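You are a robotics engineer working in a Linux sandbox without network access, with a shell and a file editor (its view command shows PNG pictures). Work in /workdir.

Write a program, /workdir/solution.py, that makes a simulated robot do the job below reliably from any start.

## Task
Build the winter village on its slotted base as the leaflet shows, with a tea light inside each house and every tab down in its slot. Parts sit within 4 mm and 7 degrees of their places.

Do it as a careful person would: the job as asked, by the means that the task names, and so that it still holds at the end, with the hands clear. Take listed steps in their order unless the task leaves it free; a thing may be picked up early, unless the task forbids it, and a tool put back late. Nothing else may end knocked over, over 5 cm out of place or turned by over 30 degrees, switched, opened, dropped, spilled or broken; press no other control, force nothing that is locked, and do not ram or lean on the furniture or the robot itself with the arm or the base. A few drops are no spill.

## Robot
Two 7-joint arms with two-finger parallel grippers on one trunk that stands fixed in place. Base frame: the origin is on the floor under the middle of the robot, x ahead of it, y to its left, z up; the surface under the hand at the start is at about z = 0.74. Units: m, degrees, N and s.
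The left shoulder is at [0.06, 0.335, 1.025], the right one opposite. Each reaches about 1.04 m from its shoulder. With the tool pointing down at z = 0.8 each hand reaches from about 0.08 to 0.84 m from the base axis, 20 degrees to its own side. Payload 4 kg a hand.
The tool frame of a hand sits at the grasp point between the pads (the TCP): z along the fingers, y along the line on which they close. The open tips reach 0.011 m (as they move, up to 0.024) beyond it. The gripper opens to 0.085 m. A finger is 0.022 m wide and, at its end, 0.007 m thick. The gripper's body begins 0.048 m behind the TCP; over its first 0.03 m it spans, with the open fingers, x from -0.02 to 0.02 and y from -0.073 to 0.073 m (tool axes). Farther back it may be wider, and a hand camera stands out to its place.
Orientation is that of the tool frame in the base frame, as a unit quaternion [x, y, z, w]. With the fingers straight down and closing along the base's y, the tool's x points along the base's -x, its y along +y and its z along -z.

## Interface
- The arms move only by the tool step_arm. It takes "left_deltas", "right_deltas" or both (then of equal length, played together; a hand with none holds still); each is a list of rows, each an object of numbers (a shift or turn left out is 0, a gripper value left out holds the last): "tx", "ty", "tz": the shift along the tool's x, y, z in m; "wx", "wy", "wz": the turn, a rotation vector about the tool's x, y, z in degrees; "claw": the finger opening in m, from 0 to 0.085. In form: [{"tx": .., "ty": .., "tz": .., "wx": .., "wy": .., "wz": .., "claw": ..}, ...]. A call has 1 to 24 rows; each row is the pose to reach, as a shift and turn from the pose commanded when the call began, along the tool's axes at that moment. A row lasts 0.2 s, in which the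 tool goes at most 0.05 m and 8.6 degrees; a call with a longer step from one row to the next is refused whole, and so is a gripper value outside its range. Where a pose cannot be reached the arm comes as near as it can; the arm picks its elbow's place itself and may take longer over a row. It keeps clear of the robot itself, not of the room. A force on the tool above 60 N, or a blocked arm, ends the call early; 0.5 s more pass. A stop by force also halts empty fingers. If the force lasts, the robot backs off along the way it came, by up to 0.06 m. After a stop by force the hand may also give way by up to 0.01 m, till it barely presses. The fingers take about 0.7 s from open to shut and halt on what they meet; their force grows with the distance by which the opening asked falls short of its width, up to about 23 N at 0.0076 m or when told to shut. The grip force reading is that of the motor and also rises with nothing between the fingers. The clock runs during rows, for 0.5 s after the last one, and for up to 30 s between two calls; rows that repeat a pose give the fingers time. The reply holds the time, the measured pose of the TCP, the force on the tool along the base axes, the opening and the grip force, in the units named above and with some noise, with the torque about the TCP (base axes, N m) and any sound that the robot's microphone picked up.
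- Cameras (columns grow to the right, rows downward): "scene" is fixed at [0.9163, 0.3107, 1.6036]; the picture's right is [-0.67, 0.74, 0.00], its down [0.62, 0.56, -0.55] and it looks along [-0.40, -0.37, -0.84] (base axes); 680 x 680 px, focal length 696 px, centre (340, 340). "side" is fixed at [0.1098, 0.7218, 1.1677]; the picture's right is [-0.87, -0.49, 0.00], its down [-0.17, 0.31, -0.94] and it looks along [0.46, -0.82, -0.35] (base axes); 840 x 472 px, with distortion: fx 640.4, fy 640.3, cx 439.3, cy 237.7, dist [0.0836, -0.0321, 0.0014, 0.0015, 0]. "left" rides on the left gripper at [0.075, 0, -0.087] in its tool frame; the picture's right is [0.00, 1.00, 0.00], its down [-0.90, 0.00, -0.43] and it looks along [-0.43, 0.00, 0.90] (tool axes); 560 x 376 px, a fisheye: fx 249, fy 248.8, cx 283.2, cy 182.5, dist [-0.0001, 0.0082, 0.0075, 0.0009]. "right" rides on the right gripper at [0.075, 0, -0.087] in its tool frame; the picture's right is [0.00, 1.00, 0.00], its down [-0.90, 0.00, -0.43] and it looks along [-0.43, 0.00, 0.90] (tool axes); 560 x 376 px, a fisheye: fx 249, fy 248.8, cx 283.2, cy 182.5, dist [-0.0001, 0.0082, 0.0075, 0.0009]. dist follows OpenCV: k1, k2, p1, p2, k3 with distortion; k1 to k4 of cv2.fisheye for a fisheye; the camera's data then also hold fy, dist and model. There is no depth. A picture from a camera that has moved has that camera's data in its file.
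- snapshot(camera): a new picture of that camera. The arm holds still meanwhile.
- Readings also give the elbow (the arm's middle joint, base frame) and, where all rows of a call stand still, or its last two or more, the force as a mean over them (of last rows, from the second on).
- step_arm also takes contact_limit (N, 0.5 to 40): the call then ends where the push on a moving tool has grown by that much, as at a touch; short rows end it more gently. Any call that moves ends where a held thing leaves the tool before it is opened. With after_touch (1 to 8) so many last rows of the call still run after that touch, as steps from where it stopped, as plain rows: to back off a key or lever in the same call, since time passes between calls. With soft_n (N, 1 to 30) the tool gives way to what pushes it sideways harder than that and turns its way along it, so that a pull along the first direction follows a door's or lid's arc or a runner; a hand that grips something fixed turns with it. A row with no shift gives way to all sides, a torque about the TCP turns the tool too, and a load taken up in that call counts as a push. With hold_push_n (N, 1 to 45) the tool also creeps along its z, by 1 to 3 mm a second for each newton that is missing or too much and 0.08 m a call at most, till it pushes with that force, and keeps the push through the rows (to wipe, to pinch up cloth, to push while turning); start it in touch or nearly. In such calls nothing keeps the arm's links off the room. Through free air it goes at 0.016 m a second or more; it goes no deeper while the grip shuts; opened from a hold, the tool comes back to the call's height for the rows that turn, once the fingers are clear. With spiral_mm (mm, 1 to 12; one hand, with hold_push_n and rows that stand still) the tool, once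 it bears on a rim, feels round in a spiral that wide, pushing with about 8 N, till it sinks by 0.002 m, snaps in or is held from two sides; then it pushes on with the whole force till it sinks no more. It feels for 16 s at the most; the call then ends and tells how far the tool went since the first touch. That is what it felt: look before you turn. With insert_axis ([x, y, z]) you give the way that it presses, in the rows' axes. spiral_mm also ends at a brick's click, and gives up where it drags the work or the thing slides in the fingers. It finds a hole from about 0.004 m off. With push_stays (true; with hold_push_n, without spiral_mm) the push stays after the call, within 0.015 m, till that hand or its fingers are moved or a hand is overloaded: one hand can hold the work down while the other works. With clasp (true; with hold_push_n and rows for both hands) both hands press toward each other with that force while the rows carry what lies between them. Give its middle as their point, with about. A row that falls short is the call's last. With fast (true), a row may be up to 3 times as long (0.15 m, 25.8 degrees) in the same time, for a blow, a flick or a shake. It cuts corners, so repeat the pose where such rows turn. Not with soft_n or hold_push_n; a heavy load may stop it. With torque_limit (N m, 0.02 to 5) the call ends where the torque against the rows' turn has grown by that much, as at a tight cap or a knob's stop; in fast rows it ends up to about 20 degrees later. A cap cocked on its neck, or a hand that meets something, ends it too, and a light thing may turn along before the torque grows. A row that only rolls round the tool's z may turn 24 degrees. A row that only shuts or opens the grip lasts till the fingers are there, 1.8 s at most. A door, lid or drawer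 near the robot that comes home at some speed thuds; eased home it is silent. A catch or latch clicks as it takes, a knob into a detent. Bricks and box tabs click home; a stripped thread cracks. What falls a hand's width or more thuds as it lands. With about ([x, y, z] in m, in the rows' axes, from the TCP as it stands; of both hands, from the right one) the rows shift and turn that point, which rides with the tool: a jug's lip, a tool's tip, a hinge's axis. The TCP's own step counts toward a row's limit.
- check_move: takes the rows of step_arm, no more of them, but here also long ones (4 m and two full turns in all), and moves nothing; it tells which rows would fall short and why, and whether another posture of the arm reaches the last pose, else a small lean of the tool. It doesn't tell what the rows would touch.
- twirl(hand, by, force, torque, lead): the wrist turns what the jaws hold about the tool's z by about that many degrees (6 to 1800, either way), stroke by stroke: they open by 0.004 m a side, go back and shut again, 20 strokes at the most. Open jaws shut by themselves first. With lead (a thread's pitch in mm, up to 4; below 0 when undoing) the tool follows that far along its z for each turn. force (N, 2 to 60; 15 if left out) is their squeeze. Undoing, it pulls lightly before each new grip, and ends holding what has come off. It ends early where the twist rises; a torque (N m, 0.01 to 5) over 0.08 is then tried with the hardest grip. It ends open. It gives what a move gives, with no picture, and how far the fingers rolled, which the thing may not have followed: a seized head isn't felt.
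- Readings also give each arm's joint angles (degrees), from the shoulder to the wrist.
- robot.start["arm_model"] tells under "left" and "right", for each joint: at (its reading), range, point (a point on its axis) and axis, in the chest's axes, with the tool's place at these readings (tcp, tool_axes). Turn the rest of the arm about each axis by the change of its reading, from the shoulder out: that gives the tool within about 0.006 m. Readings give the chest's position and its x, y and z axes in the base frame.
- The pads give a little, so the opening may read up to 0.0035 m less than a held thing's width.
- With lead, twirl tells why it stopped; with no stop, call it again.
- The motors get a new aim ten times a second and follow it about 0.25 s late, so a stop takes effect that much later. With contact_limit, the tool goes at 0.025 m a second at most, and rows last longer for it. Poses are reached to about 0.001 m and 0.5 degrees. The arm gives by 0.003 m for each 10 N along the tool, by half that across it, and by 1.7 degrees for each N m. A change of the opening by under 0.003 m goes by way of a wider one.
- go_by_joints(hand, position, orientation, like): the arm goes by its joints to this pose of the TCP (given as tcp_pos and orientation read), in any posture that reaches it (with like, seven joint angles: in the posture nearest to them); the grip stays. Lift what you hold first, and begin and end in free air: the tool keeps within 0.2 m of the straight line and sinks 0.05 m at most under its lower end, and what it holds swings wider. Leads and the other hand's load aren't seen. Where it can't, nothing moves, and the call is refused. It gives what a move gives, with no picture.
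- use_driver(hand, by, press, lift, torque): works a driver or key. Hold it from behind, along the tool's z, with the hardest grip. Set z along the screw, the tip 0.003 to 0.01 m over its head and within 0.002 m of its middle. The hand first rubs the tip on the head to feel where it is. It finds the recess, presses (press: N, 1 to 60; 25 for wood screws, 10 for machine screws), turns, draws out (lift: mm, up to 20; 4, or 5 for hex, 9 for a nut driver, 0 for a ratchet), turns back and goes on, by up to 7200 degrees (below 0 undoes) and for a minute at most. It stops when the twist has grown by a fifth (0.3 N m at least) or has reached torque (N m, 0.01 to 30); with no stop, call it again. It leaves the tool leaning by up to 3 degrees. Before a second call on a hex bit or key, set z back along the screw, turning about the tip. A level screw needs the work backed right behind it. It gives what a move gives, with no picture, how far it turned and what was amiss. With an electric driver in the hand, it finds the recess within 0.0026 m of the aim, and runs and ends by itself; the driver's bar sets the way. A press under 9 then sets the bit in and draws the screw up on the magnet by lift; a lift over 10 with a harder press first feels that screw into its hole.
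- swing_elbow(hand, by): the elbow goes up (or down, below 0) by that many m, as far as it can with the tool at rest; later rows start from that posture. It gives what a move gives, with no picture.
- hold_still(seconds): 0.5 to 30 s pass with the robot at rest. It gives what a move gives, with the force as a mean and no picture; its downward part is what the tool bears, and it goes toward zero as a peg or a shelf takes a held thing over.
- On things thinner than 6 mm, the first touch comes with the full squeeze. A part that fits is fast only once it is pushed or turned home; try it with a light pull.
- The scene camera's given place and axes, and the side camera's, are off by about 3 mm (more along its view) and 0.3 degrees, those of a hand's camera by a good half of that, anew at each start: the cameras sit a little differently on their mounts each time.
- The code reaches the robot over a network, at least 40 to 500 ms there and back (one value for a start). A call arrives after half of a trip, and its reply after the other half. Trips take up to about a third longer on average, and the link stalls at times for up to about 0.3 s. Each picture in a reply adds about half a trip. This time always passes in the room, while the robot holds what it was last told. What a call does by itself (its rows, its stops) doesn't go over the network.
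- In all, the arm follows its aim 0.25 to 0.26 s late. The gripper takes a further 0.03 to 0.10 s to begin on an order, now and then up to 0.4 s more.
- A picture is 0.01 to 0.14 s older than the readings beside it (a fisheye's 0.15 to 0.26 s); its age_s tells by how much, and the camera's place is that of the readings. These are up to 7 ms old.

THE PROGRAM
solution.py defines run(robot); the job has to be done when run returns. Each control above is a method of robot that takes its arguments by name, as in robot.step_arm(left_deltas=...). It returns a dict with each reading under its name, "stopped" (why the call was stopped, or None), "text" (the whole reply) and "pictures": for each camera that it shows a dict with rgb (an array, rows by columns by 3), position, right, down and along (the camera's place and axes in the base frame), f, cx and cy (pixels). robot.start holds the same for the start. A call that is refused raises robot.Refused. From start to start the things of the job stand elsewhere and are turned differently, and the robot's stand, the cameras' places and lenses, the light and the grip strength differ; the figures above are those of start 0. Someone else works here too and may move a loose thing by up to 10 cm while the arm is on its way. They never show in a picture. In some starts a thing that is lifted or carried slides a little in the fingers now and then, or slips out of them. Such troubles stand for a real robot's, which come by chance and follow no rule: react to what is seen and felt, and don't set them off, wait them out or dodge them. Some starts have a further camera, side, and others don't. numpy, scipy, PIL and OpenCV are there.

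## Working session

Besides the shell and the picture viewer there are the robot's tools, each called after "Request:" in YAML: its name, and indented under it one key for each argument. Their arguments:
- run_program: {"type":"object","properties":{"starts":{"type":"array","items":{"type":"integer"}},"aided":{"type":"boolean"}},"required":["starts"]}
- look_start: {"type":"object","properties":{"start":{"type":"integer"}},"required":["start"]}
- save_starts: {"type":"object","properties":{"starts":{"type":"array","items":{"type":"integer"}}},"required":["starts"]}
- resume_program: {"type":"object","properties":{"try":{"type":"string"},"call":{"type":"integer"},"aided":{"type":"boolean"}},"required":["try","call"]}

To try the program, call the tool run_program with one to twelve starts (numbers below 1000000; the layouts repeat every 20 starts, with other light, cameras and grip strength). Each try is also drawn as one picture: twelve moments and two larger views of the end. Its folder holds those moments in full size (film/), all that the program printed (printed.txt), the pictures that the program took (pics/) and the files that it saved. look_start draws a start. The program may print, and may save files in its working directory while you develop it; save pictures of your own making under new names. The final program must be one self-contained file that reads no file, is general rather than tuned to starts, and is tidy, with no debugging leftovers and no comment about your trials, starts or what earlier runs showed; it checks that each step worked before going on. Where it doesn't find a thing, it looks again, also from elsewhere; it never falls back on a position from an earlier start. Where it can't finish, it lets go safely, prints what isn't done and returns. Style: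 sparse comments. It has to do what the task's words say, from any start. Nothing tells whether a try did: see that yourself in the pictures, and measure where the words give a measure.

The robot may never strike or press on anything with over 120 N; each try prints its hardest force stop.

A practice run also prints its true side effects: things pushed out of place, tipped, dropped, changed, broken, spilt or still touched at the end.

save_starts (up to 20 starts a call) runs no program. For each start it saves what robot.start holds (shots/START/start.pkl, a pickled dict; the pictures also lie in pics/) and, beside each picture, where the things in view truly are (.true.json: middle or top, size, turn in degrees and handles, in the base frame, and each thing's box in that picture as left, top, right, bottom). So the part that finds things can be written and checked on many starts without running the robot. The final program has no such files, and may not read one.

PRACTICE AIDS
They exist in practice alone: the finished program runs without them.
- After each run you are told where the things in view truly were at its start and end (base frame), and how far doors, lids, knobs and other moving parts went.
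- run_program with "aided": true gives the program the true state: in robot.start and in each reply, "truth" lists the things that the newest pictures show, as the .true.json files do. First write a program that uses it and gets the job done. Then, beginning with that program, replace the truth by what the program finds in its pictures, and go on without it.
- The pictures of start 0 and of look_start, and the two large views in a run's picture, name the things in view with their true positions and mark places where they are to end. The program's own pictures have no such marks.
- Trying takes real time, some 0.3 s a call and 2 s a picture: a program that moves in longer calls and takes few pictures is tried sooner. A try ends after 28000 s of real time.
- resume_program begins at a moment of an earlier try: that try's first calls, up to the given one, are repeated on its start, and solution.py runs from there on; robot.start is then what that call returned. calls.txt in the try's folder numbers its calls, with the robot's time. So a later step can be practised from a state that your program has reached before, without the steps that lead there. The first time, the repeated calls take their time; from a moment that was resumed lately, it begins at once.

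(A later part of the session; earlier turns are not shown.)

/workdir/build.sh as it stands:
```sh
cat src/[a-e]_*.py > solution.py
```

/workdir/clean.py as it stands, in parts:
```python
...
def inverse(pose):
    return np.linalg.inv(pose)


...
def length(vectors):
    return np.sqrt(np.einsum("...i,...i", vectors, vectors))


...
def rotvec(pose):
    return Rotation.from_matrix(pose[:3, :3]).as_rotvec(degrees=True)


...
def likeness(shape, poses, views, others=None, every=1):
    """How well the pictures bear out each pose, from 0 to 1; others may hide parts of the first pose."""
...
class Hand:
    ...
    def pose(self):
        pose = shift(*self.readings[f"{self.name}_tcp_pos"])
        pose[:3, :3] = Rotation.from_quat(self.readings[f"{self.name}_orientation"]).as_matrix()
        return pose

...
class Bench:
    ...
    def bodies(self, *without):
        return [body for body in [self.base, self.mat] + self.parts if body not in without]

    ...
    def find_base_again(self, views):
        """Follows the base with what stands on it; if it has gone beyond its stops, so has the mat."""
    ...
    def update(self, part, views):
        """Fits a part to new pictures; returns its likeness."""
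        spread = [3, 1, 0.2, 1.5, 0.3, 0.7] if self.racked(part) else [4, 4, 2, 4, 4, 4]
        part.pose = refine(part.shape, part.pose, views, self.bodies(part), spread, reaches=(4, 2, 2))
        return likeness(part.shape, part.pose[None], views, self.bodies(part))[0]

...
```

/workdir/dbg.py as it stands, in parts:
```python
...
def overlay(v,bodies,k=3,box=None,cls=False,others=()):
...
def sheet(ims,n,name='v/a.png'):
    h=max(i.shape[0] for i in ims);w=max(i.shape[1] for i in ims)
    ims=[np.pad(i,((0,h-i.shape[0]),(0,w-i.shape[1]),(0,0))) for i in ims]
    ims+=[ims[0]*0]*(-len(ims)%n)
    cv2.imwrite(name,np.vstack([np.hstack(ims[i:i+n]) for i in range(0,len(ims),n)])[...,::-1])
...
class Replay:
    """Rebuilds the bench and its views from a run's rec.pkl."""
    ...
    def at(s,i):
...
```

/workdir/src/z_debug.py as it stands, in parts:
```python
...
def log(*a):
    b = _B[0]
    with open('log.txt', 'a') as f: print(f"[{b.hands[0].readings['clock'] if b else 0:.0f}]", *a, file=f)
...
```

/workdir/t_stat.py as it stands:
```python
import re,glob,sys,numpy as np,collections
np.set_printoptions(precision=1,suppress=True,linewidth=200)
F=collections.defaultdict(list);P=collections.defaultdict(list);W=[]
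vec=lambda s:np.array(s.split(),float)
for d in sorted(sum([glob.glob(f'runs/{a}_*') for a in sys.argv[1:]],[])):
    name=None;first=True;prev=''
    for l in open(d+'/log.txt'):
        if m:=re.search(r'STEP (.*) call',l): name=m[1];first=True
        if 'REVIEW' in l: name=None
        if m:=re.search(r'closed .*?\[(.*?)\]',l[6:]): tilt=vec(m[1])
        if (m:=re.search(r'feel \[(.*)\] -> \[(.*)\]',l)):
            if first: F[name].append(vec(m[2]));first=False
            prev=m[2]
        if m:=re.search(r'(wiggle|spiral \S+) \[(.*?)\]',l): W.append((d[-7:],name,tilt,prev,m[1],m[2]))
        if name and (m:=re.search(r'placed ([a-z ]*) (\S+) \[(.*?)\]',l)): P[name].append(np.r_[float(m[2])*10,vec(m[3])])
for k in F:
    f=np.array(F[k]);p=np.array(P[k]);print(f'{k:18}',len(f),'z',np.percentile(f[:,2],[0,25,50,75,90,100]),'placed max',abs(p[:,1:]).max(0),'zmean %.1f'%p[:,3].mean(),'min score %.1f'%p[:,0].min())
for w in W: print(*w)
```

```bash
cd /workdir; sed -i 's/placed (.\*) (\\S+) \\\[(.\*)\\\]/placed ([a-z ]*) (\\S+) \\[(.*?)\\]/' t_stat.py; python3 t_stat.py 030 | cut -c1-170
```

```text
tea light          6 z [0.1 0.4 0.5 0.8 1.8 2.8] placed max [1.1 0.8 0.6 1.3 2.  0.3] zmean 0.0 min score 7.2
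blue side wall     6 z [-6.4 -0.2  0.2  0.5  0.8  1. ] placed max [0.4 0.5 0.9 0.2 0.2 0.3] zmean -0.3 min score 8.0
teal side wall     6 z [-0.5  0.3  0.4  0.6  4.7  8.8] placed max [0.6 0.4 0.4 0.1 0.1 0.6] zmean 0.1 min score 8.1
blue gable wall    6 z [-0.4  0.2  0.5  6.6  8.8  9. ] placed max [0.6 0.4 0.5 0.3 0.3 0.4] zmean 0.1 min score 7.8
teal gable wall    6 z [-0.5  0.   0.2  0.5  4.8  9.1] placed max [0.5 0.1 0.6 0.3 0.2 0.6] zmean -0.1 min score 7.9
blue roof          3 z [-0.2  0.   0.3  0.8  1.   1.2] placed max [0.6 0.9 1.1 1.  0.5 0.4] zmean -0.5 min score 7.2
teal roof          3 z [0.1 0.2 0.4 0.5 0.5 0.5] placed max [0.7 1.  0.7 0.9 0.6 0.4] zmean -0.1 min score 7.9
short fir foot     3 z [0.1 0.1 0.1 4.8 7.6 9.5] placed max [0.7 0.4 2.6 1.7 0.3 1.4] zmean 2.4 min score 6.9
tall fir foot      3 z [-0.5 -0.1  0.3  0.3  0.3  0.3] placed max [0.8 0.4 0.8 0.3 0.2 0.6] zmean 0.5 min score 7.7
short fir crown    3 z [0.2 0.4 0.6 3.  4.5 5.5] placed max [0.1 0.6 0.9 1.4 1.1 0.8] zmean 0.6 min score 5.0
tall fir crown     3 z [-0.5 -0.1  0.3  0.4  0.5  0.5] placed max [0.7 0.4 0.6 0.3 0.1 0.8] zmean 0.5 min score 6.4
fence              3 z [-0.1  0.   0.2  4.2  6.7  8.3] placed max [0.7 0.1 1.5 0.9 0.5 0.4] zmean 1.0 min score 6.8
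bear               3 z [0.5 0.5 0.5 5.  7.7 9.5] placed max [0.5 0.1 1.3 0.2 0.3 0.4] zmean 0.9 min score 7.3
start81 tea light [105.  -1.   0.] -0.4  0.6  2.8 wiggle -0.7  0.7  0.4
start81 teal gable wall [-90.  -0.   5.] 0.4 0.1 9.1 wiggle  0.4 -0.7  0.2
start81 short fir crown [90.  0. -0.] -0.   0.1  5.5 wiggle  1.1 -1.1 -0.3
start84 teal side wall [90.  0.  3.] -0.5  0.1  8.8 wiggle -0.7  0.7 -0. 
start84 blue gable wall [90.  0.  3.] -0.5 -0.3  8.6 wiggle -0.6 -0.1 -0.3
start84 short fir foot [89.  0.  3.] -0.8 -0.5  9.5 wiggle -0.8 -0.4  0.3
start84 bear [90.  0.  3.] -1.1 -0.5  9.5 wiggle -0.5 -0.3  0.2
start89 blue gable wall [90. -0.  3.] -0.5 -0.3  9.  wiggle -0.5 -0.7 -0.1
start89 fence [-90. -14.  -3.] 0.3 0.3 8.3 wiggle -1.  -0.5 -0. 
```

```bash
cd /workdir && python3 t_stat.py 016 018 | head -13 | cut -c1-170; cat > t_rev.py <<'E'
import re,glob,sys,numpy as np,collections
np.set_printoptions(precision=2,suppress=True,linewidth=200)
P=collections.defaultdict(list)
for d in sorted(sum([glob.glob(f'runs/{a}_*') for a in sys.argv[1:]],[])):
    on=False;t0=None
    for l in open(d+'/log.txt'):
        if 'STEP' in l: on=False
        if 'REVIEW' in l: on=True;t0=None
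        if on and (m:=re.search(r'^\[(\d+)\].*placed ([a-z ]*) (\S+) \[(.*?)\]',l)):
            t0=t0 or m[1];v=np.array(m[4].split(),float)
            if m[1]!=t0: print(d[5:],'again',l.strip()[:90])
            else: P[m[2]].append((float(m[3]),np.linalg.norm(v[:3]),np.linalg.norm(v[3:5]),abs(v[5])))
for k,v in P.items(): v=np.array(v);print(f'{k:18}',len(v),'score',np.percentile(v[:,0],[0,10,50]),'dist',np.percentile(v[:,1],[50,90,100]),'tilt %.1f yaw %.1f'%tuple(v[:,2:].max(0)))
E
python3 t_rev.py 016 018 030
```

```text
tea light          40 z [-0.8 -0.3  0.   0.3  0.6  2.2] placed max [0.9 1.3 1.8 1.6 2.2 0.8] zmean -0.7 min score 7.0
blue side wall     40 z [-0.7 -0.2 -0.1  8.1  8.9 10.8] placed max [1.8 0.9 1.6 0.4 0.5 1.1] zmean -0.7 min score 7.5
teal side wall     40 z [-0.6 -0.2  0.   1.7  8.9 11. ] placed max [1.1 0.5 1.1 0.2 0.3 1. ] zmean -0.5 min score 8.1
blue gable wall    40 z [-0.9 -0.5 -0.1  0.1  8.9  9.1] placed max [0.9 0.6 1.3 0.3 0.3 1. ] zmean -0.5 min score 7.8
teal gable wall    40 z [-1.1 -0.5 -0.3  0.   0.2 16.7] placed max [1.  0.6 1.1 0.3 0.3 0.7] zmean -0.5 min score 7.5
blue roof          20 z [-0.5 -0.2  0.1  0.5  2.9  4. ] placed max [0.7 3.3 1.9 0.9 0.8 0.7] zmean -0.6 min score 7.3
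teal roof          20 z [-0.7 -0.4 -0.2 -0.1  0.3  1.2] placed max [0.6 1.5 1.2 0.9 0.6 0.9] zmean -0.5 min score 6.9
short fir foot     20 z [-0.5 -0.1  0.2  9.1  9.3  9.7] placed max [1.2 0.8 2.5 3.  0.7 4.2] zmean 1.8 min score 6.7
tall fir foot      20 z [-0.7 -0.4 -0.2 -0.1  1.1  8.7] placed max [0.8 0.8 0.6 0.8 0.3 2.4] zmean 0.1 min score 7.2
short fir crown    20 z [-0.6 -0.2  0.2  0.4  4.4  6.3] placed max [1.  0.9 2.1 1.6 2.2 2.6] zmean 0.3 min score 4.8
tall fir crown     20 z [-0.9 -0.4 -0.1  0.1  8.4 35. ] placed max [0.7 1.2 0.6 0.4 0.3 1.4] zmean -0.1 min score 6.4
fence              20 z [-0.8 -0.2 -0.1  0.1  1.5  9.6] placed max [0.8 0.7 1.2 0.9 0.8 0.9] zmean 0.7 min score 6.7
bear               20 z [-0.3 -0.   0.3  0.7  9.1  9.6] placed max [0.7 1.  1.  1.1 0.4 1.1] zmean 0.3 min score 6.7
016_start60 again [1439]   placed fence 0.64 [-0.1 -0.5  0.2  0.9 -0.4  0.7]
016_start61 again [1390]   placed fence 0.62 [-0.5 -0.1  1.   1.1  0.5 -1.1]
016_start63 again [1792]   placed fence 0.62 [-0.5 -0.1  0.6 -0.   0.2 -0.3]
018_start71 again [1357]   placed short fir foot 0.51 [-0.1  0.1  1.1 -0.7  0.4  2. ]
018_start71 again [1357]   placed bear 0.50 [-0.4  0.   0.5  0.4 -0.3 -0.3]
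018_start71 again [1357]   placed fence 0.49 [ 0.8  0.2 -0.6  0.4 -0.3  0.2]
018_start74 again [1957]   placed fence 0.63 [ 0.3 -0.3  0.5  0.8 -0.1  0.5]
018_start76 again [1367]   placed fence 0.60 [ 0.7 -0.1  0.1  2.4 -0.1  1.4]
030_start84 again [1437]   placed fence 0.60 [ 0.2  0.2  0.5  1.4 -0.5  0.2]
030_start89 again [1506]   placed teal roof 0.75 [ 0.6 -0.4 -0.7  0.5  0.7 -0.4] truth-est [-0.22  0.02 -0.5
030_start89 again [1506]   placed blue roof 0.80 [ 1.6 -0.9  0.1 -0.6  0.8 -0.3] truth-est [-0.59 -0.97 -0.6
030_start89 again [1506]   placed tall fir crown 0.52 [-0.3  0.5 -0.1 -0.1  0.1  0.3] truth-est [0.33 0.08 0
030_start89 again [1506]   placed short fir crown 0.49 [ 0.3  0.2 -0.1  0.1  0.6 -0.5] truth-est [0.16 0.47 
030_start89 again [1506]   placed tall fir foot 0.65 [ 1.5  0.2  0.2 -0.1 -0.5  0.3] truth-est [ 0.18 -0.87 
030_start89 again [1506]   placed short fir foot 0.45 [ 2.  -1.   0.2  0.8  1.1  0.4] truth-est [-0.61 -1.32
030_start89 again [1506]   placed bear 0.45 [ 1.1 -1.1 -0.5  0.1  0.8 -0.9]
030_start89 again [1506]   placed fence 0.41 [ 1.8  0.6 -0.4  0.1 -0.2  0.3]
teal roof          23 score [0.76 0.77 0.79] dist [1.33 2.57 4.87] tilt 1.3 yaw 1.3
blue roof          22 score [0.76 0.78 0.79] dist [1.11 1.58 2.72] tilt 1.0 yaw 0.9
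tall fir crown     22 score [0.49 0.49 0.54] dist [0.86 1.25 1.35] tilt 0.9 yaw 1.0
short fir crown    22 score [0.45 0.48 0.5 ] dist [0.52 0.84 1.  ] tilt 1.4 yaw 2.1
tall fir foot      22 score [0.56 0.6  0.64] dist [0.74 1.06 1.35] tilt 0.8 yaw 1.0
short fir foot     22 score [0.39 0.43 0.51] dist [0.9  1.41 2.24] tilt 1.9 yaw 1.3
bear               21 score [0.4  0.43 0.48] dist [0.81 1.92 2.52] tilt 1.2 yaw 0.8
fence              21 score [0.32 0.36 0.45] dist [0.54 0.75 0.9 ] tilt 0.7 yaw 1.0
```

```bash
cd /workdir && grep -h "placed short fir foot" runs/02[5-8]*/log.txt runs/030*/log.txt runs/019*/log.txt| awk '{$1="";print}' | cut -c23-110 | sort -k1 | head -50 | awk 'NR%2'; cat > t_sf.py <<'E'
from dbg import *
ims=[]
for run in '030_start81','030_start84':
  R=Replay(run)
  for i,d in enumerate(R.rec):
    if d['why']=='seat' and any(h and n=='short fir foot' for n,_,_,h in d['parts']):
        vs=[R.at(i+1),R.at(i+2)];b=R.b;p=[p for p in b.parts if p.kind.name=='short fir foot'][0]
        b.find_base_again(vs)
        ims+=[overlay(v,[p],7,(p.centre,40)) for v in vs]
        print(b.update(p,vs),(inverse(b.base.pose@p.place)@p.pose)[:3,3]*1e3)
sheet(ims,2)
E
python3 t_sf.py
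```

```text
 0.26 [ 0.1 0.5 -0.1 -0.5 0.8 -0.3] truth-est [-30.52 -0.08 -18.75] tilt 90/1
 0.42 [ 0.5 -0.6 0.3 -0.5 1.4 1.8] truth-est [-1.07 -0.58 -1.01] tilt 0/2
 0.45 [ 2. -1. 0.2 0.8 1.1 0.4] truth-est [-0.61 -1.32 -0.25] tilt 0/1
 0.47 [ 0.5 -0.2 0.2 0.6 0.6 0.5] truth-est [-0.4 -0.93 -1.01] tilt 0/1
 0.49 [ 0.5 -0.7 0.1 1. 0.8 0.4] truth-est [ 0.27 -0.95 -0.95] tilt 0/1
 0.50 [ 0.1 -0.3 0.1 0.9 1. 0.2] truth-est [ 0.3 -0.33 -0.78] tilt 0/1
 0.50 [ 0.6 -0.3 0.1 1.3 0.7 0.5] truth-est [-0.07 -0.56 -0.75] tilt 0/2
 0.51 [ 0.2 -0.3 0.3 0.6 1.2 0.4] truth-est [ 0.39 -0.18 -0.92] tilt 0/1
 0.51 [ 0.6 -0.1 0.3 0.5 1.2 0.6] truth-est [ 0.37 -0.61 -0.94] tilt 0/1
 0.52 [ 0.9 0.4 0.1 0.6 -0.5 -0.6] truth-est [-0.14 -1.37 -0.44] tilt 3/2
 0.53 [ 0.2 -0.1 0.4 0. 0.5 1.6] truth-est [-0.53 -0.93 -1.02] tilt 0/0
 0.54 [-0.6 -0.4 0.6 0.5 -0.4 -1.3] truth-est [-0.11 -0.33 -0.93] tilt 0/1
 0.58 [-0.2 -1.5 0.5 -1.6 0.5 -4. ] truth-est [-1.37 0.22 -0.88] tilt 0/2
 0.58 [-0.4 0.2 1.9 2.7 -0.1 0.9] truth-est [-0.42 -0.13 -2.3 ] tilt 0/3
 0.62 [-1.1 -0.2 0.9 -2.1 0. -0.1] truth-est [-0.31 0.06 -2.14] tilt 0/2
 0.66 [-0.4 0.2 2. -1.5 -0.1 -2.9] truth-est [ 0.38 -0.83 -2.79] tilt 0/2
 0.69 [-0.2 -0.1 2.4 -1.7 0.1 -1.4] truth-est [-0.51 -0. -2.43] tilt 0/2
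 0.70 [-0.6 -0.2 1.9 -0.1 0.1 0.7] truth-est [-0.24 1.05 -2.6 ] tilt 0/0
 0.71 [-0.2 -0. 2.6 -1.2 0.3 0.4] truth-est [-0.3 0.07 -2.57] tilt 0/1
 0.71 [-1. -0.4 1.7 -1. -0. -1.5] truth-est [-0.75 0.73 -2.83] tilt 0/1
 0.73 [ 0. -0. 1.9 -2.7 -0.5 0.2] truth-est [-0.53 -0.12 -2.07] tilt 3/5
 0.73 [-1. 0. 1.9 -2.6 0.4 -0.1] truth-est [-0.08 0.79 -1.88] tilt 3/5
0.6901849333397936 [-0.21 -1.    2.39]
0.7264328723686196 [-0.88  0.93  2.18]
```

View /workdir/v/a.png

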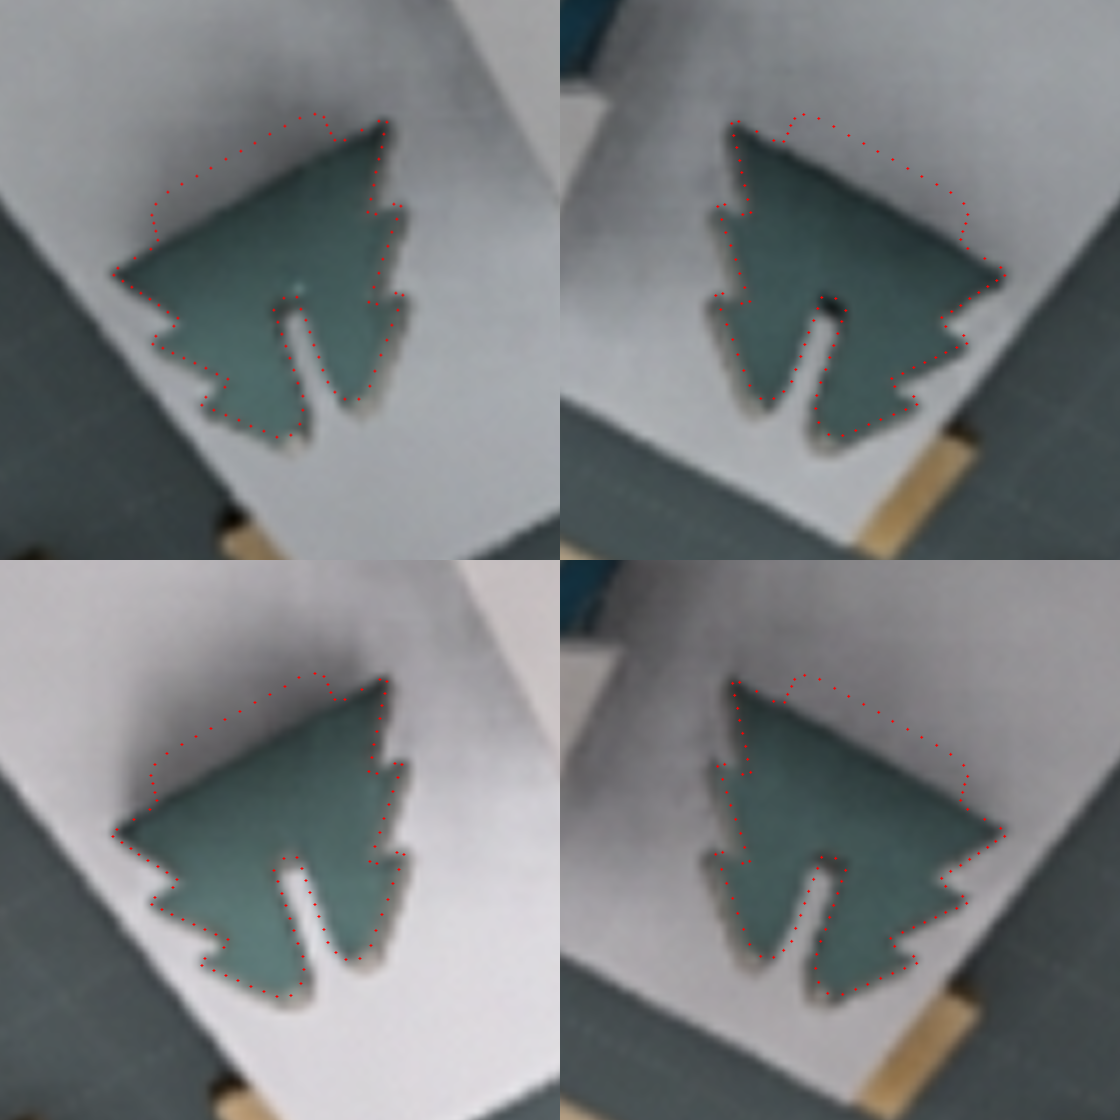

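```bash
cd /workdir && cat > t_sf.py <<'E'
from dbg import *
import glob,sys
out=[]
for run in sorted(sum([glob.glob(f'runs/{a}_*') for a in sys.argv[1:]],[])):
  R=Replay(run[5:])
  for i,d in enumerate(R.rec[:-2]):
    if d['why']=='seat' and R.rec[i+1]['why']==R.rec[i+2]['why']=='look_at' and any(h and n=='short fir foot' for n,_,_,h in d['parts']):
        vs=[R.at(i+1),R.at(i+2)];b=R.b;p=[p for p in b.parts if p.kind.name=='short fir foot']
        if not p or p[0].place is None: continue
        p=p[0];b.find_base_again(vs);n=likeness(p.shape,p.pose[None],vs,b.bodies(p))[0];c=p.centre
        s=b.update(p,vs);r=rotvec(inverse(b.base.pose@p.place)@p.pose)
        out.append((n,s,length(p.centre-c)*1e3,length(r[:2]),abs(r[2])))
out=np.array(out);print(len(out));print(np.percentile(out,[0,10,50,90,100],axis=0).T)
E
python3 t_sf.py 016 018 030 025 028 019
```

```text
36
[[0.48 0.57 0.63 0.66 0.68]
 [0.58 0.66 0.71 0.73 0.74]
 [0.28 1.44 2.   2.5  2.81]
 [0.24 0.51 1.25 2.21 2.72]
 [0.1  0.15 1.17 3.15 4.26]]
```

```bash
cd /workdir && ./lg 030_start81 . 400 150 | sed -n '/STEP blue side/,/STEP teal side/p' | grep -v check_move | head -60
```

```text
[277] STEP blue side wall call 133
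[287]   update blue side wall 0.76 [-0.6 -0.7  0.   0.1  0.1 -0.3] truth-est [-0.21  0.27  0.7 ] tilt 2/3
[297]   closed left call 144 cost 0.2 w 3.0/2.8  [90. -0.  3.] [ 0.2  0.  -0.4  0.   0.1  0. ]
[309]   inspect [ 0.6 -0.  -3.8 -0.   0.1  0. ] 0.75
[329]   feel [ 0.2  0.1 12.4] -> [ 0.7 -0.1  1. ]
[345]   placed blue side wall 0.82 [-0.   0.2  0.1 -0.1  0.1 -0.3] truth-est [-0.07  0.22  0.39] tilt 0/0
[345] STEP blue side wall call 173
[357]   update blue side wall 0.75 [-0.1  0.5  0.  -0.1 -0.   0.1] truth-est [0.08 0.1  0.73] tilt 2/3
[366]   closed right call 183 cost 0.2 w 3.0/3.1  [-90.   0.   3.] [-0.1 -0.  -0.3  0.   0.   0. ]
[385]   inspect [  2.5  -0.  -13.9  -0.    0.2  -0. ] 0.80
[390]   stopped 197 stopped in row 7 (right hand): the held thing left the tool; the commanded pose is now the measured one
[390]   note 197 {'heard': 'thud'}
[392] TROUBLE in seat call 197 : the blue side wall slipped out of the fingers
[410]   loose 210 [('0.84', [447, 221, 774], 'truth-est [-0.14  0.34  0.59] tilt 69/69')] 1s
[425]   close 219 [('0.87', [447, 221, 774], 'truth-est [0.03 0.35 0.55] tilt 69/68')] 3s
[446]   update blue side wall 0.85 [ 0.  -0.8  0.3 -0.  -0.1 -1. ] truth-est [ 0.01  0.35 -0.31] tilt 69/68
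[446]   close 227 [('0.85', [447, 221, 775], 'truth-est [ 0.01  0.4  -0.3 ] tilt 69/69')] 2s
[464]   closed left call 233 cost 1.1 w 43.0/42.3  [110.  -3.  -1.] [-1.  -0.   0.5 -0.  -0.2 -0. ]
[477]   inspect [ 0.   0.3 -0.2  0.2 -0.  -0. ] 0.82
[477]   PUT DOWN
[502]   feel [-206.2   -5.3  104.4] -> [-207.1   -5.2   -6.4]
[529]   loose 262 [('0.87', [271, 203, 749], 'truth-est [-0.17  0.47 -0.38] tilt 90/90')] 3s
[547]   close 272 [('0.89', [271, 202, 749], 'truth-est [-0.14  0.69 -0.29] tilt 90/90')] 2s
[563]   update blue side wall 0.86 [ 0.3  0.  -0.5  0.3  0.3 -0.9] truth-est [ 0.08  0.07 -0.21] tilt 90/90
[563]   close 278 [('0.87', [271, 203, 750], 'truth-est [ 0.08  0.09 -0.65] tilt 90/90')] 2s
[581]   closed left call 284 cost 2.6 w 43.0/41.6 flush [151.   7.  17.] [-0.1  0.  -1.  -0.   0.3 -0. ]
[583]   stopped 287 stopped in row 16 (left hand): the held thing left the tool; the commanded pose is now the measured one
[583]   note 287 {'heard': 'thud'}
[587] TROUBLE in inspect call 287 : the blue side wall slipped out of the fingers
[609]   loose 301 [('0.89', [304, 189, 749], 'truth-est [ 0.34 -0.21 -0.02] tilt 90/90')] 2s
[628]   close 311 [('0.88', [304, 189, 749], 'truth-est [ 0.29 -0.48 -0.15] tilt 90/90')] 3s
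[644]   update blue side wall 0.88 [-0.   1.   0.3  1.3 -0.1  0.5] truth-est [-0.01 -0.39 -0.6 ] tilt 90/92
[644]   close 317 [('0.90', [304, 189, 749], 'truth-est [ 0.1  -0.38  0.28] tilt 90/90'), ('0.51', [327, 197, 771], 'truth-est [-23.13  -7.51 -22.42] 
[662]   closed left call 323 cost 2.6 w 43.0/42.5 flush [176.   1.  18.] [-0.9  0.  -0.6 -0.   0.1 -0. ]
[673]   inspect [ 0.   1.1 -0.5 -0.3 -0.  -0. ] 0.78
[673]   hand over
[700]   closed right call 342 cost 0.8 w 3.0/3.2  [-182.   36.    1.] [ 0.6  0.   0.4  0.  -0.2  0. ]
[715]   inspect [-0.2 -0.  -0.  -0.  -0.   0. ] 0.80
[741]   feel [ 0.7  0.9 12.8] -> [ 0.7  0.5 -0. ]
[756]   placed blue side wall 0.82 [-0.4 -0.5 -0.5 -0.1  0.2 -0.1] truth-est [0.12 0.39 1.04] tilt 0/0
[756] STEP teal side wall call 375
```

```bash
cd /workdir && sh build.sh && md5sum solution.py bak7/solution_clean.py && wc -l solution.py && python3 -m py_compile solution.py && grep -n "open(\|imwrite\|np.save\|pickle\|truth" solution.py | head
```

```text
01485a213d7a2acffdb2cf9780924ff8  solution.py
01485a213d7a2acffdb2cf9780924ff8  bak7/solution_clean.py
1712 solution.py
```

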